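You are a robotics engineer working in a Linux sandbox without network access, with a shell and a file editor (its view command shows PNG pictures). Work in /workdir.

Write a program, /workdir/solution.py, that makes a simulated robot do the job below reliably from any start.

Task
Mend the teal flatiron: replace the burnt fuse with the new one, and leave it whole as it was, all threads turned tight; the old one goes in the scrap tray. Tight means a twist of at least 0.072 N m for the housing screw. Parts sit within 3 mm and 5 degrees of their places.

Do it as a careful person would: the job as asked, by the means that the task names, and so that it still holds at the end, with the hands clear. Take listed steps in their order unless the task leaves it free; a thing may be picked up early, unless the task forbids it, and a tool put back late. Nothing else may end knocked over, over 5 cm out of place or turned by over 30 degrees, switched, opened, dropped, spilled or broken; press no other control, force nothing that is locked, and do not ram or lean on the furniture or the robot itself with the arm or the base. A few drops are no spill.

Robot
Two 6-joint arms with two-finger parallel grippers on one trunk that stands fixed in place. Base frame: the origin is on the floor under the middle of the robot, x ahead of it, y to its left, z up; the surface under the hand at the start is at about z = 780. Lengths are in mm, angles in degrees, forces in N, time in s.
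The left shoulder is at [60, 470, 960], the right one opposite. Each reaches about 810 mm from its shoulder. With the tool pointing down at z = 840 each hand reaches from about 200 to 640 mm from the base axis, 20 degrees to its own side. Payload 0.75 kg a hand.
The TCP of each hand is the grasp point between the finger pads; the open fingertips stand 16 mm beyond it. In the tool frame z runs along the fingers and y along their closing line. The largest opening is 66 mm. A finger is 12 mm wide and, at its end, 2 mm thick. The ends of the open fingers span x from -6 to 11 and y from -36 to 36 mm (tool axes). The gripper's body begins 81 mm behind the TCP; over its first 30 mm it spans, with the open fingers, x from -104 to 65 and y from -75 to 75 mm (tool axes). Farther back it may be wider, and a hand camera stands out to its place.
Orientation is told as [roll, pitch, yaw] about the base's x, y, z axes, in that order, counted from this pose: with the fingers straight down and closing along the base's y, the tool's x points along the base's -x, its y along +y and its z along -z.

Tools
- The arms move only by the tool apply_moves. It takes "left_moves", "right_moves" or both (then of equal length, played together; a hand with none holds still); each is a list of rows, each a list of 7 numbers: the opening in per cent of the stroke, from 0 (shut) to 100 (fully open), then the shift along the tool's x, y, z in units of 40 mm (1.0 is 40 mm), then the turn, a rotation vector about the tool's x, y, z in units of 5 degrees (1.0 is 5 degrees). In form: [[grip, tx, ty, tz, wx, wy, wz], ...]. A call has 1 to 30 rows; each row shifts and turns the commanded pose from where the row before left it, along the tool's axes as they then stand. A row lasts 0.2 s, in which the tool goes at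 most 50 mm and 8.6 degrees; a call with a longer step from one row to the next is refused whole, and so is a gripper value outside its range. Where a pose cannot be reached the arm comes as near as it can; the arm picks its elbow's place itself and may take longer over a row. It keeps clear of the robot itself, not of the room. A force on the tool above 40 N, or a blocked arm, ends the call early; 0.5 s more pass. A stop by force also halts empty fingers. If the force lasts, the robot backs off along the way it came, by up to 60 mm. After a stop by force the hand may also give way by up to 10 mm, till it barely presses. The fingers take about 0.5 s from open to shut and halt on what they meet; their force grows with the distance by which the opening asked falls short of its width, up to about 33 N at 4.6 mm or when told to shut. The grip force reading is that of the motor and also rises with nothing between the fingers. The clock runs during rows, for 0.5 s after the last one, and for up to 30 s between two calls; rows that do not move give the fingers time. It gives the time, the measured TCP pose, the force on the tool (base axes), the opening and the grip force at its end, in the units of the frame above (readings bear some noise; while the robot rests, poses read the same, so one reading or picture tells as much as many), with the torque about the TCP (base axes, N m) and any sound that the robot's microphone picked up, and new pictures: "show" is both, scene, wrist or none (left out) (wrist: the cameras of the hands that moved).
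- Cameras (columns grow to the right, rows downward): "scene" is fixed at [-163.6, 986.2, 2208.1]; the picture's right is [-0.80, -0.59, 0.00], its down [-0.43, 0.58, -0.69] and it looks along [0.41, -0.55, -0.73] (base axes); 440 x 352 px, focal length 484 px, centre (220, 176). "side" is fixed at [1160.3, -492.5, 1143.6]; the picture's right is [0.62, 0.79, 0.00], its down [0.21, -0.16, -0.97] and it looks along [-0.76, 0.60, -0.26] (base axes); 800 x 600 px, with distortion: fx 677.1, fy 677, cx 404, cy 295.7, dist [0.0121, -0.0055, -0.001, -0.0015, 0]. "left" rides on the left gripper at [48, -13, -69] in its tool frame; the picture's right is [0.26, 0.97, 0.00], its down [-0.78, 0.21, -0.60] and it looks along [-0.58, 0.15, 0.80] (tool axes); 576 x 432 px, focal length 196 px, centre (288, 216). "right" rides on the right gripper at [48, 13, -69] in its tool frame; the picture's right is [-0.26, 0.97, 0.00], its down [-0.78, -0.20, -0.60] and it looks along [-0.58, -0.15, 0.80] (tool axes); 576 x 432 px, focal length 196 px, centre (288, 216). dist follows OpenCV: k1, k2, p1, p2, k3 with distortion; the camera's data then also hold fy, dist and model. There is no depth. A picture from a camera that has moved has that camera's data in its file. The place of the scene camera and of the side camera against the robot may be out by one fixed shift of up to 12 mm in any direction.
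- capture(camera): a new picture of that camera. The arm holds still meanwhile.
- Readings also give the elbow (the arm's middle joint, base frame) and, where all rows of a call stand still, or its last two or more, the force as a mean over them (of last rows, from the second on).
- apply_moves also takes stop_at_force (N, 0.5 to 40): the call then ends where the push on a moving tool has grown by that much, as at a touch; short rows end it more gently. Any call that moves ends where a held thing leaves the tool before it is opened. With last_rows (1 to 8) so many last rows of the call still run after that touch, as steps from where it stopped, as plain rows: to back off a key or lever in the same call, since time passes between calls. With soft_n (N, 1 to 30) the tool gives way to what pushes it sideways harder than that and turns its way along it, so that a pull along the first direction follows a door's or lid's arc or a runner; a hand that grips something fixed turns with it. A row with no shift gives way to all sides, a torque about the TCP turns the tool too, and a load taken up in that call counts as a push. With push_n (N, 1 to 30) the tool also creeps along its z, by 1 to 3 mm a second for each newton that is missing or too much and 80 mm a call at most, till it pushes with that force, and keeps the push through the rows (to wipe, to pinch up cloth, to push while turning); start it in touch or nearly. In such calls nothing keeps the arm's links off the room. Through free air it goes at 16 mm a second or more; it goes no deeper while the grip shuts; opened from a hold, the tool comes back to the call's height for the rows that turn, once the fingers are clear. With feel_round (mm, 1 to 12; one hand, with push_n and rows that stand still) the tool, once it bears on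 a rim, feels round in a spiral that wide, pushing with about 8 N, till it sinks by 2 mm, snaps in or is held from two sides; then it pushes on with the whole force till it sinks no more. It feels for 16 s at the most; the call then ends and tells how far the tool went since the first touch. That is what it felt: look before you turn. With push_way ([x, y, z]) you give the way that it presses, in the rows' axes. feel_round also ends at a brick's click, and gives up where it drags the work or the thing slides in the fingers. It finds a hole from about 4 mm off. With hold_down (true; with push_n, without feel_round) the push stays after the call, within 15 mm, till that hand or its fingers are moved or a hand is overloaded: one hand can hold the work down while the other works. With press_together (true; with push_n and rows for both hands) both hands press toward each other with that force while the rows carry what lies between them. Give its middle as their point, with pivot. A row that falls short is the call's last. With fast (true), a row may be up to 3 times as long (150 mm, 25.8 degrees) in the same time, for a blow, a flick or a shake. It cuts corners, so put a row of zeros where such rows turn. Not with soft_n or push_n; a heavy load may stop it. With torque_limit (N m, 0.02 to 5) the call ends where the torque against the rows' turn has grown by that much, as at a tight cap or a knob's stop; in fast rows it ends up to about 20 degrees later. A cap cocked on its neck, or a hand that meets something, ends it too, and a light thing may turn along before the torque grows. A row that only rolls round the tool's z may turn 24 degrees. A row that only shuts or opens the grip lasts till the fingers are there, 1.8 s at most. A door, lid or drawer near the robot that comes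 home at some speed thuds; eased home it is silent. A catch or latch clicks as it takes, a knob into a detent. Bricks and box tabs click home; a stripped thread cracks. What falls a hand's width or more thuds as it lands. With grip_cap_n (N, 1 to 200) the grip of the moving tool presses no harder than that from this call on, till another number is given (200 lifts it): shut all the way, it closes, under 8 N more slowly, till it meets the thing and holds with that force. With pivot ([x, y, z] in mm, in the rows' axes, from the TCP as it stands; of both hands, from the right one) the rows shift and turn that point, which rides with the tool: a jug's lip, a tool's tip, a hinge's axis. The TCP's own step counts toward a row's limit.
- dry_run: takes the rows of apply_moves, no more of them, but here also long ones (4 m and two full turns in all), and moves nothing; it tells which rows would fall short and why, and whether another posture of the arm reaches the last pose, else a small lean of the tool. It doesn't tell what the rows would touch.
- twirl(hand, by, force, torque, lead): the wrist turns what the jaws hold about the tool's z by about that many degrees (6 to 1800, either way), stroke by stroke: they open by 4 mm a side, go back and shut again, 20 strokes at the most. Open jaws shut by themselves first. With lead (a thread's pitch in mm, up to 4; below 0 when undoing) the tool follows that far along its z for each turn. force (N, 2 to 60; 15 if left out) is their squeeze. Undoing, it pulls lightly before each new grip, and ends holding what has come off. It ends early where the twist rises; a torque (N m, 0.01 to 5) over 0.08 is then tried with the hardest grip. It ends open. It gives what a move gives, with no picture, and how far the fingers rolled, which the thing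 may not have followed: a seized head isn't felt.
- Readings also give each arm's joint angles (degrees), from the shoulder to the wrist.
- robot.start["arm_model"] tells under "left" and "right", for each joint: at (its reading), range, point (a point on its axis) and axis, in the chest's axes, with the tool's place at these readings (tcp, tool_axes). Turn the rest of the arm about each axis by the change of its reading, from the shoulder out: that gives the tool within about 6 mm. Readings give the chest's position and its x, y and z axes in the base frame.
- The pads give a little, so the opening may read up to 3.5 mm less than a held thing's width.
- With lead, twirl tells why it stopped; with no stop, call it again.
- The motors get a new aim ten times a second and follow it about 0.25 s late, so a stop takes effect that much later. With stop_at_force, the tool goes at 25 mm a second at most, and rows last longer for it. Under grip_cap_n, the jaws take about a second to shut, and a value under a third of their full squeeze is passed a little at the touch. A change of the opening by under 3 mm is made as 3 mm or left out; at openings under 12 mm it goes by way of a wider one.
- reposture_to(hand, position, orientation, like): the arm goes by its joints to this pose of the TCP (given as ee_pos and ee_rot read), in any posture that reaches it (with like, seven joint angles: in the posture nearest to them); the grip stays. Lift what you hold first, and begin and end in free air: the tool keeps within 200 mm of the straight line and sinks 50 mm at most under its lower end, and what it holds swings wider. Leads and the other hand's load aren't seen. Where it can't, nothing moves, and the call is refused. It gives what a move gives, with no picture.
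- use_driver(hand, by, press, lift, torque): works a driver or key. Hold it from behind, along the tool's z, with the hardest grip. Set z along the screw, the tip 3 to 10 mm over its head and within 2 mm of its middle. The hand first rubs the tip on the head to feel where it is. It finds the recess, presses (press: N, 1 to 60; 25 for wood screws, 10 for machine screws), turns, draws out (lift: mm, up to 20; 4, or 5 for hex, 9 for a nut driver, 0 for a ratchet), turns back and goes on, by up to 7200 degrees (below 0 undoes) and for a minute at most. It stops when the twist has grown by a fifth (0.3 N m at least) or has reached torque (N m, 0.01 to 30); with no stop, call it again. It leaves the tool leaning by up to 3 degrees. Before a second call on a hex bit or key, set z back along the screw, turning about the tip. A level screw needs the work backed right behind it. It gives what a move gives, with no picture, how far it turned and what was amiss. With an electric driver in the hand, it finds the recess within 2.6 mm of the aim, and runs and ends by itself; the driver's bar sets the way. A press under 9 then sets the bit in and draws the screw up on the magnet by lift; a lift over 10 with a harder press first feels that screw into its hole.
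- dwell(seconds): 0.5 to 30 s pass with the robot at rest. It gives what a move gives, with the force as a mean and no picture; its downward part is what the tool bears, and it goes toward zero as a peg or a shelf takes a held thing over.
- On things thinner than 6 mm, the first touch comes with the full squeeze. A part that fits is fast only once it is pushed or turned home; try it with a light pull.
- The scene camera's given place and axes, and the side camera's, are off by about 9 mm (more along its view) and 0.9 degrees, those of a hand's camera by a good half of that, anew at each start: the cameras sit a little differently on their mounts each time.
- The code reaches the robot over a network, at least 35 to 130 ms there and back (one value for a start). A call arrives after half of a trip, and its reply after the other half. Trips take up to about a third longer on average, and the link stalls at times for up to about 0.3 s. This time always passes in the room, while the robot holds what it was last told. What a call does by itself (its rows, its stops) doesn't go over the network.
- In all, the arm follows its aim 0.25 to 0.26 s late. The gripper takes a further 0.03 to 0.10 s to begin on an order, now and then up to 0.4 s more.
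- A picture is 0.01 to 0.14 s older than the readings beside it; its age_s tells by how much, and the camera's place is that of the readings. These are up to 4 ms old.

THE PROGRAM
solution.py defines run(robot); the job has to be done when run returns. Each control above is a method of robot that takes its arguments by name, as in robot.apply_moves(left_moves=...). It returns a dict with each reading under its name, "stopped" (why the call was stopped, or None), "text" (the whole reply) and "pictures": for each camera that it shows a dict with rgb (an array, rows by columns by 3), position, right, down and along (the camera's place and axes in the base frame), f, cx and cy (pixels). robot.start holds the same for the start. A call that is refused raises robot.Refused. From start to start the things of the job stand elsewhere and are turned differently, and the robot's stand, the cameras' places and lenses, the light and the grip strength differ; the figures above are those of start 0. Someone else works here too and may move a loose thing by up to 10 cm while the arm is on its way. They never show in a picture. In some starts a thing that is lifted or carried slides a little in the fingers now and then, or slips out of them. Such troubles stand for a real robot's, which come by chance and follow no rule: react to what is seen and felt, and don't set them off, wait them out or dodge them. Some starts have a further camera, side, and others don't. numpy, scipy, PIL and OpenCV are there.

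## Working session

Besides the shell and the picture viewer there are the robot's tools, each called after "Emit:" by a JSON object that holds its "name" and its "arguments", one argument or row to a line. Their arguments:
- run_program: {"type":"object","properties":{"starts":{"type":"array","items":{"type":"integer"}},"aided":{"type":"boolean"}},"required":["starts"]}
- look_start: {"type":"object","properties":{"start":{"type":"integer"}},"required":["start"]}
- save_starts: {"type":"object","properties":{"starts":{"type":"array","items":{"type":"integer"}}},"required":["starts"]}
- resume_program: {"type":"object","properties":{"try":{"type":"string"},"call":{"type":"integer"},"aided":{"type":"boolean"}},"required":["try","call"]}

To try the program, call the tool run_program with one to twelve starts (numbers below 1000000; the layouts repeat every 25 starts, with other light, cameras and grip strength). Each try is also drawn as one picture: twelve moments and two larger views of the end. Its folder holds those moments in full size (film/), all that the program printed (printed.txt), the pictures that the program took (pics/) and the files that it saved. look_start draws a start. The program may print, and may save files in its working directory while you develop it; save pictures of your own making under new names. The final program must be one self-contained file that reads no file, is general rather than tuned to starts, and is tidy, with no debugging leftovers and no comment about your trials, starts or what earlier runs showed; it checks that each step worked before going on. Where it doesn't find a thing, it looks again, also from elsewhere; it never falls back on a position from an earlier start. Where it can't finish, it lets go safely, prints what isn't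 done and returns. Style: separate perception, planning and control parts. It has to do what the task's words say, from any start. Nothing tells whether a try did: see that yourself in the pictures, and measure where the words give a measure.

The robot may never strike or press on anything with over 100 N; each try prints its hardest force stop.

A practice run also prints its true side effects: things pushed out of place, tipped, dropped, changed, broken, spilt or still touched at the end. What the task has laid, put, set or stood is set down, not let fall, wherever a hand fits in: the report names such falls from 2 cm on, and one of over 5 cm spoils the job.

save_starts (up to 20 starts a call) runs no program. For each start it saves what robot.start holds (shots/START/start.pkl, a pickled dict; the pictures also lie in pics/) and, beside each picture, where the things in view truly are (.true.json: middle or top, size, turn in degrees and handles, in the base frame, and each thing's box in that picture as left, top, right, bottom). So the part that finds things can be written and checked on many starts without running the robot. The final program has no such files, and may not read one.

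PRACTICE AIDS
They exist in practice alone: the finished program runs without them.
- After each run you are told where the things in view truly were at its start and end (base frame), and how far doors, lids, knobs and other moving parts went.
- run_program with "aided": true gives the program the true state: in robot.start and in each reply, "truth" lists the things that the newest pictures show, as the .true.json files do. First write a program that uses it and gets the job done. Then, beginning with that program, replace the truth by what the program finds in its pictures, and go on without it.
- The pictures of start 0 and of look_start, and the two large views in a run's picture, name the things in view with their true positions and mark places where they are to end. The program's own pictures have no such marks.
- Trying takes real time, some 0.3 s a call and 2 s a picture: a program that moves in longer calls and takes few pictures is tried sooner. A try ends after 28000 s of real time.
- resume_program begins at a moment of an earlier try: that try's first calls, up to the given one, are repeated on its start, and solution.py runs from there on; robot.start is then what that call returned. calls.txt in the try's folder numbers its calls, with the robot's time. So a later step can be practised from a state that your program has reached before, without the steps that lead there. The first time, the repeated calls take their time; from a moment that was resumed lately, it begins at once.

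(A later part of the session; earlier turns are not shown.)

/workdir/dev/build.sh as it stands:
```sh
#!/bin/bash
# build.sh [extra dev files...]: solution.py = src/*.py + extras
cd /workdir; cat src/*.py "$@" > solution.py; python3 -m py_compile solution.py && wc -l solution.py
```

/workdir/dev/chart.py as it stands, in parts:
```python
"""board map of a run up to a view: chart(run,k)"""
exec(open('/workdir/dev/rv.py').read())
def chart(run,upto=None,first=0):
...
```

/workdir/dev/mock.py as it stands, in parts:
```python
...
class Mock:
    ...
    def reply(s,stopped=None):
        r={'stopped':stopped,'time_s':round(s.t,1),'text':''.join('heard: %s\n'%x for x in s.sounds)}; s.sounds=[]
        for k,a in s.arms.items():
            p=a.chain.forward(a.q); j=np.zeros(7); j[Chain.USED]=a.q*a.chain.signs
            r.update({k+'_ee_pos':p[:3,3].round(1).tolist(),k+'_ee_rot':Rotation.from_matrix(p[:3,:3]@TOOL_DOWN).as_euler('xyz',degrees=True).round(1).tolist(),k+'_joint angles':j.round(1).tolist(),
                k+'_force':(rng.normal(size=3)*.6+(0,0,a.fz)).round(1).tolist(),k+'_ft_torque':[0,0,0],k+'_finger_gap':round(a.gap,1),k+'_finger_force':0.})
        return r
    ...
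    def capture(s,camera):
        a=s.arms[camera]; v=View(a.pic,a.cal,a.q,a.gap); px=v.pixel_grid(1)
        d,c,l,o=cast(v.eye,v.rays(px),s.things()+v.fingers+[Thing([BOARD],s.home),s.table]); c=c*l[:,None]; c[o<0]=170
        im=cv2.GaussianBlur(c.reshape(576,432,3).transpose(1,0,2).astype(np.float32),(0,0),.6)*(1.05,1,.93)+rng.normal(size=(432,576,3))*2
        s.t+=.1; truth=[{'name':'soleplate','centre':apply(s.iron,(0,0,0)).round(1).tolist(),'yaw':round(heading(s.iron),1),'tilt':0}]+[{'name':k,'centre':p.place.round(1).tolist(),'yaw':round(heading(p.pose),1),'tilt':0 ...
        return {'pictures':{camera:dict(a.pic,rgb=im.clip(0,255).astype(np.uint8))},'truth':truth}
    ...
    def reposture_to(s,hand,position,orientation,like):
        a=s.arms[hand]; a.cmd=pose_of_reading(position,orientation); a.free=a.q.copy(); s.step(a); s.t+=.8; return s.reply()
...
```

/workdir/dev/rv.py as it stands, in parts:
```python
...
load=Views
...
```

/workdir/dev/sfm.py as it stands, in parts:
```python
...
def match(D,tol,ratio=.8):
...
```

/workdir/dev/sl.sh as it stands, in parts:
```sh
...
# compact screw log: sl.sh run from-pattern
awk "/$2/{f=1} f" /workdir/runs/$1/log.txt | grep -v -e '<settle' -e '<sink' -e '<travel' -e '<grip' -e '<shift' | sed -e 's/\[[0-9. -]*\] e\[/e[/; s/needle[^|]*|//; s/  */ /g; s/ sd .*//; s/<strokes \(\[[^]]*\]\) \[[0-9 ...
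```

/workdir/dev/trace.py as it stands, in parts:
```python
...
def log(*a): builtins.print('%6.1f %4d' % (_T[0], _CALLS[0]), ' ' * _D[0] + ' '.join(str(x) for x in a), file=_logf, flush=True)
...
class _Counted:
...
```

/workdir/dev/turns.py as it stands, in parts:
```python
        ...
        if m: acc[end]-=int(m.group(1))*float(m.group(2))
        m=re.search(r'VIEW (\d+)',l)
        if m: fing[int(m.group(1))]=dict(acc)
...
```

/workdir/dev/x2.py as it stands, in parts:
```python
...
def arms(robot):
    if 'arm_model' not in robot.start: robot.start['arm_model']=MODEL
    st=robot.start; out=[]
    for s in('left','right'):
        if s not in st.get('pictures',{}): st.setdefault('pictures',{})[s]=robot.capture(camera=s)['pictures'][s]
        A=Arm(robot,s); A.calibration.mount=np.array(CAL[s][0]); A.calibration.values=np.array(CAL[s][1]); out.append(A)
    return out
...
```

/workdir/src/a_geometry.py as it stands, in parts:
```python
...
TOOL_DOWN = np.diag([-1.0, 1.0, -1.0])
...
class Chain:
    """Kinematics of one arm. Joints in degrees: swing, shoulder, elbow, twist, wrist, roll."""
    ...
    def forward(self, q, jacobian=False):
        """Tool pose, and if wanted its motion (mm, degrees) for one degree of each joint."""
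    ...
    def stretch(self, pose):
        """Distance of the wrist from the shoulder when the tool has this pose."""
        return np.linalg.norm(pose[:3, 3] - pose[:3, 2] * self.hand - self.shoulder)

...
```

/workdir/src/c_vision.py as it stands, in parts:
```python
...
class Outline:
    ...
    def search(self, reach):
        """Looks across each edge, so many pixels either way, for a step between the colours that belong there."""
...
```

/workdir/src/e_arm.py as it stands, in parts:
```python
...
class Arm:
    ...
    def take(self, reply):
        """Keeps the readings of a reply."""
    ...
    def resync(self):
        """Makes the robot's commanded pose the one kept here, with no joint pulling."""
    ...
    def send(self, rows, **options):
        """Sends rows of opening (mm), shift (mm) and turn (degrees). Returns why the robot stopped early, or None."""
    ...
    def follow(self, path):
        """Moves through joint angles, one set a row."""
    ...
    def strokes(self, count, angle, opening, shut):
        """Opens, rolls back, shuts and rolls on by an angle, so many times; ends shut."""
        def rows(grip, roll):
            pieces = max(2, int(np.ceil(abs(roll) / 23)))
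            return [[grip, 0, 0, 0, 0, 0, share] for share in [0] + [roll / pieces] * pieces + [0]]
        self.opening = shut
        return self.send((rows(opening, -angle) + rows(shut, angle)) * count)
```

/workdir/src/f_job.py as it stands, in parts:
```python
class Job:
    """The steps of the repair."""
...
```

```bash
cd /workdir; for n in 125 128 130 133 142 147; do echo -- $n; grep -A1 '!!.*left the tool' runs/058_start$n/log.txt | grep -v '^--' | sed 's/; the commanded pose is now the measured one//' | cut -c1-150 | head -12; done
```

```text
-- 125
 512.8  226   !! [] stopped in row 24 (left hand): the held thing left the tool F [ 1.5 -1.9  1.7]
 512.8  226  <strokes [3,-45.00,13.50,5.50] [457.4 119.2 873.1]  F[ 1.5 -1.9  1.7] tz -0.008 gap 5.0 
1599.3  771   !! [] stopped in row 24 (left hand): the held thing left the tool F [-2.4  2.1  0.7]
1599.3  771  <strokes [3,45.00,13.50,5.50] [454.3 121.5 869.8]  F[-2.4  2.1  0.7] tz -0.009 gap 5.9 
1624.2  782   !! [] stopped in row 24 (left hand): the held thing left the tool F [ 0.1 -0.2  0.9]
1624.2  782  <strokes [3,45.00,13.50,5.50] [457.  121.4 870.3]  F[ 0.1 -0.2  0.9] tz 0.006 gap 5.0 
1901.9  912   !! [] stopped in row 24 (right hand): the held thing left the tool F [0.8 0.5 0.3]
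1901.9  912  <strokes [3,45.00,13.50,5.50] [457.1 -76.9 870.1]  F[0.8 0.5 0.3] tz -0.022 gap 4.7 
-- 128
 698.2  336   !! [] stopped in row 14 (right hand): the held thing left the tool F [-0.7 -0.5 -0.2]
 698.2  336  <strokes [3,-45.00,13.50,5.50] [473.9 -19.9 871.7]  F[-0.7 -0.5 -0.2] tz 0.008 gap 5.9 
 778.3  356   !! [] stopped in row 24 (right hand): the held thing left the tool F [2.9 2.3 2. ]
 778.3  356  <strokes [3,-45.00,13.50,5.50] [472.9 -16.8 874. ]  F[2.9 2.3 2. ] tz -0.006 gap 4.8 
-- 130
1924.3 1105   !! [] stopped in row 13 (left hand): the held thing left the tool F [-0.4  0.3 -0.5]
1924.3 1105  <strokes [3,45.00,13.50,5.50] [355.  219.2 869.6]  F[-0.4  0.3 -0.5] tz -0.008 gap 6.1 
1941.2 1115   !! [] stopped in row 24 (left hand): the held thing left the tool F [-0.2  0.3  1.3]
1941.2 1115  <strokes [3,45.00,13.50,5.50] [352.6 212.9 867.3]  F[-0.2  0.3  1.3] tz 0.002 gap 6.1 
2264.7 1263   !! [] stopped in row 21 (right hand): the held thing left the tool F [-0.2  0.2  0.2]
2264.7 1263  <strokes [3,45.00,13.50,5.50] [352.6  26.1 868.2]  F[-0.2  0.2  0.2] tz 0.007 gap 6.1 
-- 133
 663.7  334   !! [] stopped in row 24 (right hand): the held thing left the tool F [-5.3 -5.1 -0.5]
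 663.7  334  <strokes [3,-36.80,13.50,5.50] [502.8  22.9 869.1]  F[-5.3 -5.1 -0.5] tz 0.019 gap 6.1 
 684.4  346   !! [] stopped in row 16 (right hand): the held thing left the tool F [-0.3 -0.8  0.8]
 684.4  346  <strokes [3,-36.80,13.50,5.50] [503.9  23.1 868. ]  F[-0.3 -0.8  0.8] tz -0.003 gap 6.1 
 749.1  397   !! [] stopped in row 7 (right hand): the held thing left the tool F [-5.5 -4.1  0.2]
 749.1  397  <strokes [3,-36.80,13.50,5.50] [505.1  22.4 868.2]  F[-5.5 -4.1  0.2] tz 0.013 gap 5.2 
 823.3  439   !! [] stopped in row 15 (right hand): the held thing left the tool F [-3.  -1.9  0.9]
 823.3  439  <strokes [3,-36.80,13.50,5.50] [504.6  23.  869. ]  F[-3.  -1.9  0.9] tz -0.016 gap 4.8 
1157.4  576   !! [] stopped in row 24 (right hand): the held thing left the tool F [-1.6 -1.4 -0.9]
1157.4  576  <strokes [3,-36.80,13.50,5.50] [502.6  30.  868.5]  F[-1.6 -1.4 -0.9] tz 0.015 gap 5.9 
1854.9 1042   !! [] stopped in row 23 (left hand): the held thing left the tool F [-2.3  0.3 -0.9]
1854.9 1042  <strokes [3,45.00,13.50,5.50] [500.7 224.8 866.9]  F[-2.3  0.3 -0.9] tz 0.012 gap 5.9 
-- 142
 626.6  313   !! [] stopped in row 15 (right hand): the held thing left the tool F [3.5 3.9 3. ]
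 626.6  313  <strokes [3,-45.00,13.50,5.50] [458.1  14.9 871.2]  F[3.5 3.9 3. ] tz -0.010 gap 6.1 
 761.5  413   !! [] stopped in row 14 (right hand): the held thing left the tool F [-3.4 -2.   0.6]
 761.5  413  <strokes [3,-45.00,13.50,5.50] [459.6  16.  872. ]  F[-3.4 -2.   0.6] tz 0.011 gap 4.8 
 826.9  450   !! [] stopped in row 24 (right hand): the held thing left the tool F [-2.3 -1.7  4.4]
 826.9  450  <strokes [3,-45.00,13.50,5.50] [457.3  16.2 873.5]  F[-2.3 -1.7  4.4] tz -0.012 gap 4.8 
 891.7  481   !! [] stopped in row 21 (right hand): the held thing left the tool F [-0.7 -0.5 -0.4]
 891.7  481  <strokes [3,-45.00,13.50,5.50] [460.3  16.3 873.9]  F[-0.7 -0.5 -0.4] tz -0.006 gap 5.4 
1007.1  535   !! [] stopped in row 16 (right hand): the held thing left the tool F [5.3 5.7 2.4]
1007.1  535  <strokes [3,-45.00,13.50,5.50] [455.4  23.4 869.5]  F[5.3 5.7 2.4] tz -0.022 gap 5.8 
-- 147
 584.4  263   !! [] stopped in row 7 (right hand): the held thing left the tool F [3.4 2.2 4. ]
 584.4  263  <strokes [3,-24.00,13.50,0.00] [505.5  54.7 861.5]  F[3.4 2.2 4. ] tz -0.047 gap 0.0 
 649.2  309   !! [] stopped in row 24 (right hand): the held thing left the tool F [-2.6 -5.   4.2]
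 649.2  309  <strokes [3,-24.00,13.50,0.00] [502.1  62.7 863. ]  F[-2.6 -5.   4.2] tz -0.049 gap 0.0 
 719.2  356   !! [] stopped in row 24 (right hand): the held thing left the tool F [-2.1 -2.5  3.4]
 719.2  356  <strokes [3,-27.20,13.50,5.50] [505.5  65.4 865.3]  F[-2.1 -2.5  3.4] tz 0.025 gap 5.1 
 757.7  381   !! [] stopped in row 7 (right hand): the held thing left the tool F [ 1.  -0.7  2.3]
 757.7  381  <strokes [3,-27.20,13.50,5.50] [505.   63.1 865.4]  F[ 1.  -0.7  2.3] tz -0.027 gap 5.9 
 774.6  393   !! [] stopped in row 23 (right hand): the held thing left the tool F [-1.1 -1.2  1.3]
 774.6  393  <strokes [3,-27.20,13.50,5.50] [505.   66.3 867.2]  F[-1.1 -1.2  1.3] tz 0.005 gap 5.6 
 886.3  447   !! [] stopped in row 24 (right hand): the held thing left the tool F [-2.1 -0.7  0. ]
 886.3  447  <strokes [3,-27.20,13.50,5.50] [506.   67.6 867. ]  F[-2.1 -0.7  0. ] tz 0.013 gap 6.0 
```

```bash
cd /workdir; awk '/== undo the rear/{f=1} f' runs/058_start142/log.txt | grep -v -e '<settle' -e '<sink' -e '<travel' -e '<grip' -e TEXT | sed -e 's/needle[^|]*|//; s/  */ /g; s/ sd .*//; s/; the commanded pose is now the measured one//; s/soleplate/sp/; s/ t0\b//g; s/\.0\b//g' | cut -c1-170 | head -150
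```

```text
 546.9 255 == undo the rear screw wall 901
 546.9 255 >stand_over rear
 546.9 255 <stance stance(right rear lean 18 to 180 sw 22.5) 
 560.1 259 resync right lead was [ 0.1 -0.5 -0.2 0.1 -0.6 0.1] moved [-0.2 -0.3 -2.2 -0.1 0.1 -0. ] 
 560.1 260 VIEW 40 right screw [458, 214, 855] y90
 560.1 260 sight iron q0.88 n165 d [-1.4 -0.9 -0.5 -0. 0. 0.1]
 560.1 260 <locate iron [458.5 121.2 856.6] [458.6 128.9 789.9] y89.3.1 
 562.7 263 VIEW 41 right 
 562.7 263 sight iron q0.81 n122 d [-0.1 0.2 -0.4 0.2 0.2 -0.1]
 562.7 263 head [ 0.2 -0.1] in tool [-1.3 0.3 25.2]
 562.7 263 >turn_screw stance(right rear lean 18 to 180 sw 22.5) 0.25
 571.5 272 <ready [458. 14.8 867.9] e[ 0.8 0.5 -0.1 -0.1 0.3 -0.1] F[0. 0.3 7.1] tz 0.086 gap 15.7 
 577.8 273 <strokes [3,-24.00,13.50,0.00] [458.4 12.9 867.4] F[ 3.3 1.8 12.9] tz 0.009 gap 7.4 
 578.8 275 VIEW 42 right screw [455, 24, 850] y128| screw [456, 213, 855] y90| sp [456, 118, 822] y90
 578.8 275 sight iron q0.78 n102 d [-0.6 0.1 -0.9 -0.2 0.1 -0. ]
 578.8 275 head [ 0.5 -1. ] in tool [ 3.3 -1. 15.8]
 585.5 282 <ready [455.9 13. 867.7] e[-1. -0.5 -0.4 -0.5 0.3 0. ] F[-5.8 -8.6 5.9] tz -0.004 gap 13.8 
 591.5 283 <strokes [3,-24.00,13.50,0.00] [458.4 10.2 867.6] F[4.6 2.8 8.6] tz 0.001 gap 7.4 
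 593 285 VIEW 43 right screw [455, 24, 850] y162| screw [456, 213, 855] y91
 593 285 sight iron q0.81 n103 d [-0.8 0.7 -1. -0.1 0.1 0. ]
 593 285 head [ 0.8 -0.7] in tool [ 6. 1.4 16.7]
 600.9 293 <ready [458.1 14.6 867.8] e[ 1.2 1.1 -0.1 -0.2 0.1 -0.1] F[6.2 6.6 7.2] tz -0.047 gap 13.8 
 612.4 302 <resists (-1,) False turned 0.33 
 612.4 302 >turn_screw stance(right rear lean 18 to 180 sw 22.5) 7.35
 620.9 311 <ready [457.3 14. 868. ] e[ 0.3 -0.9 0.1 -0.2 0.1 -0. ] F[-5.8 -5.7 4. ] tz 0.019 gap 13.4 
 626.6 313 !! [] stopped in row 15 (right hand): the held thing left the tool F [3.5 3.9 3. ]
 626.6 313 <strokes [3,-45.00,13.50,5.50] [458.1 14.9 871.2] F[3.5 3.9 3. ] tz -0.010 gap 6.1 
 627.5 315 VIEW 44 right screw [455, 25, 851] y-130| sp [455, 118, 822] y90
 627.5 315 sight iron q0.81 n87 d [-0.9 0.5 -0.2 0.3 0.2 -0.1]
 627.5 315 head [ 0.8 -0.1] in tool [ 0.9 -2.1 18.9]
 633.7 321 <ready [456.3 15.4 868. ] e[-0.5 0.2 0. -0.2 0.2 0.3] F[ 1.1 -0.7 9.1] tz -0.016 gap 13.4 
 641.4 323 <strokes [3,-45.00,13.50,5.50] [457.3 16. 875.6] F[-0.9 -0.4 0.1] tz -0.000 gap 5.1 
 642.8 325 VIEW 45 right screw [455, 25, 851] y-87| sp [456, 118, 822] y90
 642.8 325 sight iron q0.82 n113 d [-1.3 0.3 -0.8 -0.2 -0. -0.1]
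 642.8 325 head [ 1.1 -0.4] in tool [-2.3 -2.3 22.4]
 643.7 326 resync right lead was [-0. -1.2 0.4 0.2 -0.6 -0.4] moved [ 0.1 -0.4 -2.3 -0.1 0.1 -0.1] 
 651 333 <ready [457.7 15.7 868.2] e[ 1.4 0.6 -0.1 -0.1 -0.2 0. ] F[-1.8 -1.7 3.1] tz -0.021 gap 12.8 
 659 335 <strokes [3,-45.00,13.50,5.50] [457.6 16.5 872.8] F[-5. -5. -1.3] tz -0.027 gap 6.1 
 659.9 337 VIEW 46 right screw [455, 25, 851] y-13
 659.9 337 sight iron q0.76 n111 d [-0.1 0.3 -0.6 -0.1 -0.1 0.2]
 659.9 337 head [ 1.1 -0.4] in tool [-2.3 -1.4 19.2]
 664.7 342 <ready [458.9 15.5 868.3] e[ 1.3 0.5 0. 0.2 -0. 0. ] F[-1. -1.3 3.6] tz 0.024 gap 14.1 
 672.7 344 <strokes [3,-45.00,13.50,5.50] [458.4 17.6 871.5] F[2.2 4.5 3.3] tz 0.028 gap 5.4 
 673.6 346 VIEW 47 right screw [455, 24, 851] y26
 673.6 346 sight iron q0.81 n108 d [-0.9 0.5 -0.7 -0.1 -0.1 0.4]
 673.6 346 head [ 0.2 -0.7] in tool [-1.3 -2.5 18.2]
 676 348 <back_off [459.8 16.4 900.7] F[-0.9 -0.9 -2. ] tz -0.002 gap 13.4 
 676 348 ** Mishap the fingers do not get the rear screw
 676 348 == undo the rear screw wall 1109
 676 348 >stand_over rear
 676 348 <stance stance(right rear lean 18 to 180 sw 22.5) 
 679 350 resync right lead was [ 0. -0.7 -0.6 0.1 -0. 0.2] moved [ 0.6 0.4 2.7 0.2 -0.2 -0. ] 
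 679 351 VIEW 48 right 
 679 351 sight iron q0.83 n153 d [ 0.1 0.1 -0.4 0. -0.1 0. ]
 679 351 <locate iron [458.6 120.4 856.7] [458.8 128.1 790. ] y89.6.1 
 681.5 354 VIEW 49 right 
 681.5 354 sight iron q0.81 n135 d [-0.2 -0. 0.1 0.3 0.2 -0. ]
 681.5 354 head [-0.1 0.2] in tool [-1.7 1.1 26.6]
 681.5 354 >turn_screw stance(right rear lean 18 to 180 sw 22.5) 0.58
 701.8 375 <ready [457.6 14.4 867.8] e[ 0.1 0.7 -0.4 -0. -0.2 -0.3] F[0.2 2. 6.4] tz 0.019 gap 15.4 
 708.4 376 <strokes [3,-24.00,13.50,0.00] [457.9 15.2 867.7] F[-2.4 -2.1 6.7] tz 0.063 gap 7.7 
 709.6 378 VIEW 50 right screw [456, 25, 851] y74| screw [456, 213, 855] y92| needle [456, 186, 843] y93
 709.6 378 sight iron q0.74 n104 d [-0.2 0.6 -0.6 0.1 0.1 -0.3]
 709.6 378 head [ 0.8 -0.7] in tool [ 1.4 -1.7 15.3]
 720.1 389 <ready [458.5 14.5 867.6] e[ 1.1 0.8 -0.2 0.3 -0.2 -0. ] F[-4.2 -5.2 9.2] tz -0.020 gap 14.1 
 726.6 390 <strokes [3,-24.00,13.50,0.00] [457.9 17.3 867.4] F[-0.8 0.4 9.3] tz 0.083 gap 8 
 727.6 392 VIEW 51 right screw [456, 25, 851] y128| screw [455, 214, 855] y91| needle [455, 187, 843] y94
 727.6 392 sight iron q0.73 n97 d [-1.1 1. -0.8 0.1 0.1 0.7]
 727.6 392 head [ 0.5 -1. ] in tool [-1.2 -0.4 14.4]
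 735.5 400 <ready [459.1 14.4 867.8] e[ 0.9 0.6 0. 0.1 -0.2 0.1] F[0.4 1. 3.5] tz -0.029 gap 14.1 
 747.2 409 <resists (-1,) False turned 0.67 
 747.2 409 >turn_screw stance(right rear lean 18 to 180 sw 22.5) 7.35
 756.5 412 <strokes [3,-45.00,13.50,5.50] [458.2 16.6 870.2] F[-4. -2.2 -0.3] tz 0.042 gap 8 
 761.5 413 !! [] stopped in row 14 (right hand): the held thing left the tool F [-3.4 -2. 0.6]
 761.5 413 <strokes [3,-45.00,13.50,5.50] [459.6 16. 872. ] F[-3.4 -2. 0.6] tz 0.011 gap 4.8 
 762.3 415 VIEW 52 right screw [455, 25, 852] y-53| screw [454, 214, 855] y91| sp [455, 119, 822] y91
 762.3 415 sight iron q0.77 n86 d [-1.6 1.2 -0.2 -0. 0.1 0. ]
 762.3 415 head [ 0.8 -0.1] in tool [-1.9 -3.2 21.1]
 771.7 424 <ready [457.3 16.8 868.1] e[-0.1 0.4 -0.4 -0.2 0. 0.2] F[1.6 1.7 8.1] tz 0.002 gap 14.4 
 779.8 426 <strokes [3,-45.00,13.50,5.50] [456.6 16.3 869.7] F[-4.7 -6.5 0.3] tz -0.015 gap 8 
 787.2 427 <strokes [3,-45.00,13.50,5.50] [458.9 17. 874.8] F[-3.4 -3.1 -0.1] tz 0.042 gap 4.5 
 788 429 VIEW 53 right screw [453, 24, 852] y84| screw [454, 213, 855] y91| sp [454, 118, 822] y90
 788 429 sight iron q0.72 n112 d [-1.6 -0.7 -0.7 0.1 0.3 -0.9]
 788 429 head [ 1.4 -0.4] in tool [-1.7 -4.5 20.7]
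 798.7 440 <ready [455.7 16.8 868.1] e[ 0. 1.5 0.2 -0.1 0.2 0.2] F[0. 0.4 5.4] tz 0.053 gap 13.4 
 807 442 <strokes [3,-45.00,13.50,5.50] [456.1 16. 870.1] F[-1.8 -1.1 1.3] tz 0.031 gap 8 
 814.8 443 <strokes [3,-45.00,13.50,5.50] [455.2 17.3 870.9] F[3.4 2.5 6.9] tz 0.032 gap 7.7 
 815.7 445 VIEW 54 right screw [454, 24, 852] y-97| needle [454, 186, 843] y94
 815.7 445 sight iron q0.80 n105 d [-1.2 0.6 -0.8 -0.2 -0. 0.1]
 815.7 445 head [ 1.1 -1. ] in tool [-0.7 -0.9 15.7]
 818.8 448 <ready [456. 15.7 868. ] e[ 0.3 0.6 -0.2 -0.1 0.4 0.1] F[-2.4 -3.4 4.3] tz -0.045 gap 13.8 
 826.9 450 !! [] stopped in row 24 (right hand): the held thing left the tool F [-2.3 -1.7 4.4]
 826.9 450 <strokes [3,-45.00,13.50,5.50] [457.3 16.2 873.5] F[-2.3 -1.7 4.4] tz -0.012 gap 4.8 
 827.9 452 VIEW 55 right screw [455, 24, 852] y-11| screw [454, 213, 855] y90| sp [455, 118, 822] y90
 827.9 452 sight iron q0.83 n116 d [-0.9 1.4 -0.8 -0.2 -0. 0.4]
 827.9 452 head [ 1.1 -1. ] in tool [-2.8 -2.7 22. ]
 836.6 461 <ready [456.4 15.8 868.1] e[-0.1 0.3 -0.3 0.1 -0.1 0.2] F[3.8 4.2 7.2] tz 0.002 gap 13.1 
 844.4 463 <strokes [3,-45.00,13.50,5.50] [456.2 16.4 869.2] F[-1.5 0.5 -0.3] tz 0.020 gap 8 
 852.1 464 <strokes [3,-45.00,13.50,5.50] [456.7 17.5 874.2] F[-0.1 0.9 3.1] tz 0.012 gap 5.4 
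 852.9 466 VIEW 56 right screw [455, 24, 853] y175| screw [455, 213, 855] y90| needle [455, 186, 843] y94
 852.9 466 sight iron q0.80 n109 d [-0.7 0.4 -0.6 -0. -0.1 -0.2]
 852.9 466 head [ 1.4 -0.7] in tool [-3.2 -1.8 19.4]
 859.6 473 <ready [458.4 15.7 868. ] e[ 1.5 0.4 -0. 0.2 -0. -0.2] F[3.5 1.3 9.9] tz -0.030 gap 13.8 
 867.6 475 <strokes [3,-45.00,13.50,5.50] [458.2 16.8 868.9] F[3.8 3. 5.7] tz 0.040 gap 8 
 868.5 477 VIEW 57 right screw [456, 24, 853] y-79| sp [456, 118, 822] y90
 868.5 477 sight iron q0.75 n94 d [-0.6 0.8 -0.6 -0. -0.1 0.5]
 868.5 477 head [ 1.1 -1. ] in tool [-0.9 -0.2 13.9]
 876.9 479 <strokes [3,-45.00,13.50,5.50] [457.2 16.4 868.6] F[-3.7 -2.8 0.2] tz 0.055 gap 8 
 884.8 480 <strokes [3,-45.00,13.50,5.50] [458.2 16.5 868.1] F[4.5 5.3 5.1] tz 0.028 gap 8 
 891.7 481 !! [] stopped in row 21 (right hand): the held thing left the tool F [-0.7 -0.5 -0.4]
 891.7 481 <strokes [3,-45.00,13.50,5.50] [460.3 16.3 873.9] F[-0.7 -0.5 -0.4] tz -0.006 gap 5.4 
 892.5 483 VIEW 58 right screw [454, 25, 854] y-119| screw [456, 213, 855] y89| sp [455, 118, 822] y89
 892.5 483 sight iron q0.76 n83 d [-1.9 1. -0.1 0. 0.2 -0.4]
 892.5 483 head [ 0.5 -0.7] in tool [-2.9 -4. 18.2]
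 907 497 <ready [456.8 16.8 868.1] e[ 0.5 1.2 -0.4 -0.1 0.2 -0. ] F[-2.9 -4.5 4.4] tz 0.045 gap 13.1 
 914.2 499 <strokes [3,-45.00,13.50,5.50] [457.3 16.2 870.6] F[-2.2 -1.1 -0.4] tz 0.053 gap 8 
 922.5 500 <strokes [3,-45.00,13.50,5.50] [458.1 18.2 875. ] F[1.5 0.9 0.6] tz 0.006 gap 4.5 
 923.3 502 VIEW 59 right screw [454, 25, 854] y52| screw [455, 213, 855] y90| sp [455, 118, 822] y90
 923.3 502 sight iron q0.82 n116 d [-0.3 0.9 -0.6 -0.2 -0. -0.2]
 923.3 502 head [ 0.5 -0.7] in tool [-1. -3.4 19.5]
 928.1 507 <ready [456.1 16. 868.3] e[ 0.1 0. -0.2 -0.4 0.1 -0.1] F[-5.1 -7.2 3.7] tz -0.020 gap 13.8 
 935.4 509 <strokes [3,-45.00,13.50,5.50] [457. 15.7 869.8] F[-6.3 -5.2 -0.1] tz 0.036 gap 8.3 
 942.8 510 <strokes [3,-45.00,13.50,5.50] [457.3 15.5 869.1] F[0.8 1. 0. ] tz 0.061 gap 8 
 950.4 511 <strokes [3,-45.00,13.50,5.50] [457.4 16.4 870.9] F[5.8 5.5 5.8] tz -0.030 gap 8 
 957.4 512 <strokes [3,-45.00,13.50,5.50] [458.2 15.1 872.5] F[4.8 3.4 4.4] tz 0.045 gap 8 
 958.3 514 VIEW 60 right screw [456, 25, 855] y97| screw [456, 213, 855] y91| sp [456, 118, 822] y90
 958.3 514 sight iron q0.74 n102 d [ 1.1 0.5 -0.6 -0.1 -0.1 0.4]
 958.3 514 head [ 0.5 -1. ] in tool [ 0. 0.1 15.9]
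 965 521 <ready [457.8 15.1 868.1] e[-0.6 -0.7 -0.2 -0.5 0.6 0.1] F[2.4 1.2 6.7] tz -0.020 gap 14.1 
 973 523 <strokes [3,-45.00,13.50,5.50] [458.2 16. 874.5] F[-3.8 -4.2 0.2] tz 0.044 gap 7.7 
 980.1 524 <strokes [3,-45.00,13.50,5.50] [458.3 15. 872. ] F[-5.4 -4.2 -1.4] tz 0.054 gap 8 
 988.1 525 <strokes [3,-45.00,13.50,5.50] [458.4 14.7 870.9] F[-3.3 -4.6 -0.3] tz 0.016 gap 8 
 995.4 526 <strokes [3,-45.00,13.50,5.50] [459.2 16.3 877.4] F[-0.3 -0.6 1.9] tz 0.012 gap 6.1 
 996.5 528 VIEW 61 right screw [456, 25, 855] y-151| screw [456, 213, 855] y90| needle [456, 186, 843] y95
 996.5 528 sight iron q0.82 n108 d [-0.5 1.3 -0.8 -0.2 -0. -0. ]
 996.5 528 head [ 0.2 -0.7] in tool [-1.3 -1.7 18.8]
1001.3 533 <ready [458.9 17.8 868. ] e[ 0.7 1.1 -0.4 -0.3 0.3 0.2] F[4.4 3.6 9.1] tz -0.040 gap 13.1 
1007.1 535 !! [] stopped in row 16 (right hand): the held thing left the tool F [5.3 5.7 2.4]
1007.1 535 <strokes [3,-45.00,13.50,5.50] [455.4 23.4 869.5] F[5.3 5.7 2.4] tz -0.022 gap 5.8 
1008.1 537 VIEW 62 right screw [456, 24, 855] y-157
1008.1 537 sight iron q0.83 n87 d [ 0.1 0.6 -0.5 0. -0.1 -0.1]
1008.1 537 head [ 0.2 -0.7] in tool [-7.5 0.9 12.5]
1014.9 544 <ready [458.9 18. 868.4] e[ 0.7 1.5 0.2 0.2 -0.3 -0. ] F[1.5 1.6 4.2] tz 0.016 gap 13.4 
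1022.2 546 <strokes [3,-45.00,13.50,5.50] [457.1 19.1 871.9] F[-6.7 -6.3 -1.2] tz 0.038 gap 8 
1023.2 548 VIEW 63 right screw [456, 24, 855] y-46
1023.2 548 sight iron q0.77 n93 d [-0.4 -0.1 -0.6 0. -0. 0.1]
1023.2 548 head [ 0.2 -0.4] in tool [-2.4 -1.3 13.8]
1027 552 <ready [458.3 16.2 868.4] e[ 0.1 0.1 0.2 0.4 -0.2 -0.1] F[-0.2 -1.2 4.3] tz 0.003 gap 14.1 
1035.5 554 <strokes [3,-45.00,13.50,5.50] [457.4 16.9 873.6] F[-4.1 -3.4 -0.5] tz 0.012 gap 8 
1042.3 555 <strokes [3,-45.00,13.50,5.50] [459.1 16.5 873.9] F[-3.3 -5. -0.4] tz 0.042 gap 4.5 
```

```bash
cd /workdir; cat src/a_geometry.py | sed -n 55,127p; cat src/b_calib.py; cat > dev/strk.py <<'E'
"""stroke statistics per stance"""
exec(open('/workdir/dev/rv.py').read())
import re
for d in sorted(glob.glob('/workdir/runs/%s_*'%sys.argv[1])):
    V=load(d.split('/')[-1]); L=open(d+'/log.txt').read().splitlines(); cur=None; R={}; t0=0
    for l in L:
        m=re.search(r'<stance stance\((.*?)\)',l)
        if m: cur=R.setdefault(m.group(1)[:38],dict(dt=[],miss=0,q=[],P=[],last=None)); cur['last']=None
        if '== take' in l or '== pu' in l: cur=None
        m=re.search(r'<strokes \[3,([-\d.]+),13.50,5.50\] \[(.*?)\].*gap ([\d.]+)',l)
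        t=float(l.split()[0]) if re.match(r' *\d+\.\d +\d+ ',l) else t0
        if m and cur is not None:
            p=np.array(m.group(2).replace('-',' -').split(),float)
            if cur['last'] is not None: cur['dt'].append(t-t0); cur['P'].append(p-cur['last'])
            cur['last']=p; cur['miss']+=float(m.group(3))<6.5
        elif cur is not None and not re.search('!!|TEXT',l): cur['last']=None
        m=re.search(r'VIEW (\d+)',l)
        if m and cur is not None and V.D[int(m.group(1))]['gap']<16: cur['q'].append(V.D[int(m.group(1))]['q']); cur['side']=V.D[int(m.group(1))]['side']
        if not re.search('!!|TEXT',l): t0=t
    for k,r in R.items():
        if r['q'] and r['dt']:
            ch=Chain(V.model[r['side']],np.array([0,0,960.])); q=np.median(r['q'],0)
            print(d[-3:],k.ljust(38),'n%3d miss %2d dt %.1f'%(len(r['dt']),r['miss'],np.median(r['dt'])),'step sd',np.std(r['P'],0).round(1),'stretch %.0f'%ch.stretch(ch.forward(q)),'q',q.round())
E
python3 dev/strk.py 058
```

```text
    """The pose that lies the given share of the way from a to b."""
    return frame(a[:3, 3] + share * (b[:3, 3] - a[:3, 3]),
                 a[:3, :3] @ turn(share * turn_of(a[:3, :3].T @ b[:3, :3])))


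def offset(a, b):
    """Shift (mm) and turn (degrees) that lead from pose a to pose b, in base axes."""
    return np.r_[b[:3, 3] - a[:3, 3], turn_of(b[:3, :3] @ a[:3, :3].T)]


def heading(pose):
    return float(np.degrees(np.arctan2(pose[1, 0], pose[0, 0])))


def wrap(angle, period=360.0):
    return (angle + period / 2) % period - period / 2


def pose_of_reading(position, roll_pitch_yaw):
    return frame(position, Rotation.from_euler("xyz", roll_pitch_yaw, degrees=True).as_matrix() @ TOOL_DOWN)


class Chain:
    """Kinematics of one arm. Joints in degrees: swing, shoulder, elbow, twist, wrist, roll."""

    USED = [0, 1, 3, 4, 5, 6]
    FLANGE = np.array([[0.0, 0.0, 1.0], [0.0, 1.0, 0.0], [-1.0, 0.0, 0.0]])

    def __init__(self, model, chest):
        points = np.array(model["point"]) + chest
        mirror = np.sign(model["axis"][0][2])
        self.signs = np.array([mirror, 1, 1, mirror, 1, mirror])
        self.shoulder = points[1]
        self.upper = np.linalg.norm(points[3] - points[1])
        self.fore = np.linalg.norm(points[5] - points[3])
        self.hand = np.linalg.norm(np.array(model["tcp"]) + chest - points[5])
        self.crank = 90 - model["at"][1] - np.degrees(np.arcsin((points[3] - points[1])[2] / self.upper))
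        limits = np.sort(np.array(model["range"])[self.USED] * self.signs[:, None], axis=1)
        self.low, self.high = limits[:, 0], limits[:, 1]

    def joints_of(self, angles):
        return np.array(angles)[self.USED] * self.signs

    def forward(self, q, jacobian=False):
        """Tool pose, and if wanted its motion (mm, degrees) for one degree of each joint."""
        swing = turn([0, 0, q[0]])
        elbow = self.shoulder + swing @ turn([0, q[1] + self.crank, 0])[:, 2] * self.upper
        fore = swing @ turn([0, q[1] + q[2] - 90, 0])
        wrist = elbow + fore[:, 0] * self.fore
        hand = fore @ turn([q[3], 0, 0]) @ turn([0, q[4], 0])
        pose = frame(wrist + hand[:, 0] * self.hand, hand @ turn([q[5], 0, 0]) @ self.FLANGE)
        if not jacobian:
            return pose
        axes = np.array([UP, swing[:, 1], swing[:, 1], fore[:, 0], hand[:, 1], hand[:, 0]])
        arms = pose[:3, 3] - np.array([self.shoulder, self.shoulder, elbow, wrist, wrist, wrist])
        return pose, np.vstack([np.radians(np.cross(axes, arms)).T, axes.T])

    def stretch(self, pose):
        """Distance of the wrist from the shoulder when the tool has this pose."""
        return np.linalg.norm(pose[:3, 3] - pose[:3, 2] * self.hand - self.shoulder)

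    def solve(self, pose):
        """Elbow-up joints for a pose; the arm is fully stretched if the pose is too far."""
        wrist = pose[:3, 3] - pose[:3, 2] * self.hand - self.shoulder
        span = np.linalg.norm(wrist)
        bend = np.arccos(np.clip((span ** 2 - self.upper ** 2 - self.fore ** 2) / (2 * self.upper * self.fore), -1, 1))
        rise = np.arcsin(wrist[2] / span) + np.arctan2(self.fore * np.sin(bend), self.upper + self.fore * np.cos(bend))
        q = np.array([np.degrees(np.arctan2(wrist[1], wrist[0])), 90 - np.degrees(rise) - self.crank,
                      np.degrees(bend) + self.crank, 0, 0, 0])
        rest = (turn([0, 0, q[0]]) @ turn([0, q[1] + q[2] - 90, 0])).T @ pose[:3, :3] @ self.FLANGE.T
        q[3:] = np.degrees([np.arctan2(rest[1, 0], -rest[2, 0]), np.arccos(np.clip(rest[0, 0], -1, 1)),
                            np.arctan2(rest[0, 1], rest[0, 2])])
        return q


class Calibration:
    """Maps an arm's joint readings to the true poses of its tool and camera.

    Values: joint offsets (6), sag of four joints under gravity (4), shift (3) and tilt (2) of the
    arm's foot, shift (3) and turn (3) of the camera on its mount.
    """

    SPREAD = np.array([2.0] * 3 + [2.5] * 3 + [0.4] * 4 + [7.0] * 3 + [0.7] * 2 + [4.0] * 3 + [0.4] * 3)

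    def __init__(self, chain, mount):
        self.chain = chain
        self.mount = mount
        self.values = np.zeros(len(self.SPREAD))

    def _errors(self, q, values):
        errors = values[:6].copy()
        errors[1:5] += values[6:10] * self.chain.forward(q, True)[1][2, 1:5] / np.radians(500.0)
        return errors

    def _foot(self, values):
        pivot = self.chain.shoulder
        return frame(pivot + values[10:13], turn([values[13], values[14], 0])) @ frame(-pivot)

    def camera_in_tool(self, values=None):
        values = self.values if values is None else values
        return frame(values[15:18], turn(values[18:21])) @ self.mount

    def tool(self, q, values=None):
        values = self.values if values is None else values
        return self._foot(values) @ self.chain.forward(q + self._errors(q, values))

    def camera(self, q, values=None):
        return self.tool(q, values) @ self.camera_in_tool(values)

    def stretch(self, pose):
        return self.chain.stretch(inverse(self._foot(self.values)) @ pose)

    def joints(self, pose):
        """The joint readings at which the tool truly has this pose."""
        true = self.chain.solve(inverse(self._foot(self.values)) @ pose)
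        return true - self._errors(true - self.values[:6], self.values)
125 left nose lean 16 to 0 sw 22.5         n 34 miss  3 dt 7.8 step sd [0.3 0.5 0.7] stretch 505 q [ -37.   34.   78.  -15.   59. -108.]
125 right rear lean 16 to 180 sw 22.5      n 32 miss  2 dt 7.8 step sd [0.5 0.6 0.5] stretch 530 q [ 40.  39.  69.  14.  62. 141.]
126 left nose lean 16 to 0 sw 22.5         n 20 miss  0 dt 7.7 step sd [0.4 0.3 0.2] stretch 504 q [ -45.   34.   79.  -12.   57. -148.]
126 right rear lean 16 to 180 sw 22.5      n 20 miss  0 dt 7.8 step sd [0.2 0.3 0.2] stretch 457 q [39. 25. 93. 16. 51. 97.]
127 left nose lean 16 to 0 sw 22.5         n 31 miss  1 dt 7.6 step sd [0.3 0.5 0.4] stretch 462 q [ -50.   26.   92.  -14.   48. -119.]
127 right rear lean 16 to 180 sw 22.5      n 35 miss  2 dt 7.8 step sd [0.4 0.6 0.6] stretch 424 q [ 44.  19. 103.  16.  47. 131.]
128 left nose lean 16 to 0 sw 22.5         n 17 miss  0 dt 7.8 step sd [0.2 0.3 0.3] stretch 479 q [ -30.   29.   87.  -20.   58. -135.]
128 right rear lean 16 to 180 sw 22.5      n 18 miss  2 dt 7.8 step sd [0.4 0.8 1.1] stretch 560 q [ 44.  46.  56.  14.  67. 103.]
129 left nose lean 16 to 0 sw 22.5         n 36 miss  1 dt 7.8 step sd [0.3 0.5 0.4] stretch 466 q [ -41.   27.   91.  -15.   53. -114.]
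129 right rear lean 16 to 180 sw 22.5      n 33 miss  1 dt 7.8 step sd [0.2 0.5 0.3] stretch 499 q [ 44.  33.  80.  13.  57. 136.]
130 left nose lean 16 to 0 sw 22.5         n 39 miss  4 dt 7.8 step sd [0.4 0.5 0.5] stretch 369 q [-34.  11. 116. -19.  44. -90.]
130 right rear lean 16 to 180 sw 22.5      n 31 miss  2 dt 7.7 step sd [0.4 0.6 0.4] stretch 541 q [ 54.  41.  65.  13.  63. 155.]
133 left nose lean 16 to 0 sw 22.5         n 33 miss  4 dt 7.7 step sd [0.3 1.1 0.3] stretch 490 q [-23.  31.  83. -19.  58. -92.]
133 right rear lean 29 to 168 sw 18.4      n 39 miss 29 dt 7.9 step sd [0.7 1.1 2. ] stretch 587 q [ 42.  56.  40.  20.  61. 125.]
133 right rear lean 29 to 158 sw 18.4      n 11 miss 24 dt 8.0 step sd [0.8 0.9 0.9] stretch 583 q [ 44.  54.  43.  15.  57. 165.]
135 left nose lean 16 to 0 sw 22.5         n 40 miss  2 dt 7.8 step sd [0.4 0.4 0.3] stretch 430 q [ -46.   21.  101.  -14.   47. -112.]
135 right rear lean 16 to 180 sw 22.5      n 33 miss  1 dt 7.6 step sd [0.4 0.5 0.4] stretch 465 q [ 50.  27.  91.  11.  51. 147.]
137 left nose lean 16 to 0 sw 22.5         n 17 miss  0 dt 7.8 step sd [0.2 0.5 0.3] stretch 413 q [ -29.   18.  105.  -18.   52. -133.]
137 right rear lean 16 to 180 sw 22.5      n 17 miss  1 dt 8.1 step sd [0.7 0.8 1.1] stretch 567 q [ 52.  48.  53.   9.  67. 117.]
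142 left nose lean 16 to 0 sw 22.5         n 17 miss  0 dt 7.8 step sd [0.4 0.5 0.5] stretch 457 q [ -26.   25.   93.  -17.   56. -128.]
142 right rear lean 18 to 180 sw 22.5      n 14 miss 28 dt 7.4 step sd [0.8 1.  2.8] stretch 586 q [ 46.  54.  41.  16.  71. 114.]
147 left nose lean 16 to 0 sw 22.5         n 17 miss  3 dt 7.8 step sd [0.1 0.3 0.2] stretch 482 q [ -19.   29.   86.  -16.   61. -116.]
147 right rear lean 41 to 168 sw 13.599999 n 49 miss 10 dt 7.9 step sd [0.7 0.7 1.4] stretch 591 q [ 44.  60.  37.  28.  52. 124.]
148 left nose lean 16 to 0 sw 22.5         n 16 miss  0 dt 7.8 step sd [0.1 0.4 0.2] stretch 397 q [ -38.   15.  109.  -20.   46. -136.]
148 right rear lean 16 to 180 sw 22.5      n 17 miss  0 dt 7.6 step sd [0.3 0.5 0.3] stretch 491 q [ 52.  31.  83.  14.  51. 113.]
```

```bash
cd /workdir; cat > dev/e45.py <<'E'

def run(robot):
    _J[0]=Job(_Counted(robot)); A=_J[0].arms[1]; A.resync(); np.set_printoptions(precision=2)
    goal=np.array([30.,24,41,16,71,114]); q0=A.q.copy()
    A.opening=13.5; A.follow(list(np.linspace(q0,goal,30))); A.resync()
    def show(name,ref): log(name.ljust(14),'dq',A.q-ref[0],'dp',(A.pose[:3,3]-ref[1]),'F',A.force,'dt %.1f'%(_T[0]-ref[2]))
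    def ref(): return A.q.copy(),A.pose[:3,3].copy(),_T[0]
    for pieces in (2,3,6,12):
        A.resync(); r=ref()
        for k in range(6):
            s=45*(-1)**k; r=r[0],r[1],_T[0]
            A.send([[13.5,0,0,0,0,0,s/pieces]]*pieces+[[13.5,0,0,0,0,0,0]]); show('roll %d/%d'%(s,pieces),r)
    A.resync(); r=ref()
    for k in range(6):
        s=45*(-1)**k; r=r[0],r[1],_T[0]
        A.send([[13.5,0,0,0,0,0,s/2]]*2+[[13.5,0,0,0,0,0,0]],fast=True); show('fast %d'%s,r)
    A.resync(); r=ref()
    for k in range(6):
        s=45*(-1)**k; r=r[0],r[1],_T[0]; A.command[5]+=s
        pose=A.chain.forward(A.command); ang=Rotation.from_matrix(pose[:3,:3]@TOOL_DOWN).as_euler('xyz',degrees=True)
        A.take(A.robot.reposture_to(hand='right',position=pose[:3,3].tolist(),orientation=ang.tolist(),like=A.reply['right_joint angles'])); show('repost %d'%s,r)
    A.resync(); r=ref()
    for k in range(6):
        r=r[0],r[1],_T[0]; A.strokes(3,45,13.5,5.5); show('strokes',r)
    A.resync(); r=ref()
    for k in range(6):
        r=r[0],r[1],_T[0]; A.send([[13.5,0,0,0,0,0,0]]*3+[[5.5,0,0,0,0,0,0]]*3); show('grips',r)
    A.resync(); r=ref()
    for k in range(6):
        r=r[0],r[1],_T[0]; A.send([[13.5,0,0,0,0,0,0]]+[[13.5,0,0,0,0,0,-7.5]]*6+[[13.5,0,0,0,0,0,0]]+[[5.5,0,0,0,0,0,0]]+[[5.5,0,0,0,0,0,7.5]]*6+[[5.5,0,0,0,0,0,0]]); show('slow stroke',r)
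E
bash dev/build.sh dev/trace.py dev/e45.py
```

```text
2309 solution.py
```

Emit:
{"name": "run_program", "arguments": {
  "starts": [142],
  "aided": true
}}

```text
start 142: the program ran to its end; ended at 162 s after 67 calls; force stops 0; side effects: none; picture: runs/059_start142/film.png
truly, at the start (base frame, mm): black skirt middle [455.0, 133.0, 818.0], turned 90.0 degrees; teal housing middle [454.0, 132.0, 874.0], turned 90.0 degrees; new fuse middle [441.0, -44.0, 799.0], turned -170.0 degrees; housing screw middle [455.0, 214.0, 850.0], turned 90.0 degrees; red steam needle middle [455.0, 187.0, 841.0], turned 90.0 degrees; white heel rest middle [455.0, 16.0, 856.0], turned 90.0 degrees; scrap top [538.0, -161.0, 798.0], turned -31.0 degrees; cross screwdriver middle [400.0, -150.0, 808.0], turned -90.0 degrees; grey soleplate middle [455.0, 118.0, 822.0], turned 90.0 degrees; iron job board middle [515.0, 120.0, 791.0], turned -90.0 degrees; scrap tray middle [538.0, -161.0, 805.0], turned -31.0 degrees
truly, at the end (base frame, mm): black skirt middle [455.0, 133.0, 818.0], turned 90.0 degrees; teal housing middle [454.0, 132.0, 874.0], turned 90.0 degrees; new fuse middle [441.0, -44.0, 799.0], turned -170.0 degrees; housing screw middle [455.0, 214.0, 850.0], turned 90.0 degrees; red steam needle middle [455.0, 187.0, 841.0], turned 90.0 degrees; white heel rest middle [455.0, 16.0, 856.0], turned 90.0 degrees; scrap top [538.0, -161.0, 798.0], turned -31.0 degrees; grey soleplate middle [455.0, 118.0, 822.0], turned 90.0 degrees; iron job board middle [515.0, 120.0, 791.0], turned -90.0 degrees; cross screwdriver middle [400.0, -150.0, 808.0], turned -90.0 degrees; scrap tray middle [538.0, -161.0, 805.0], turned -31.0 degrees
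```

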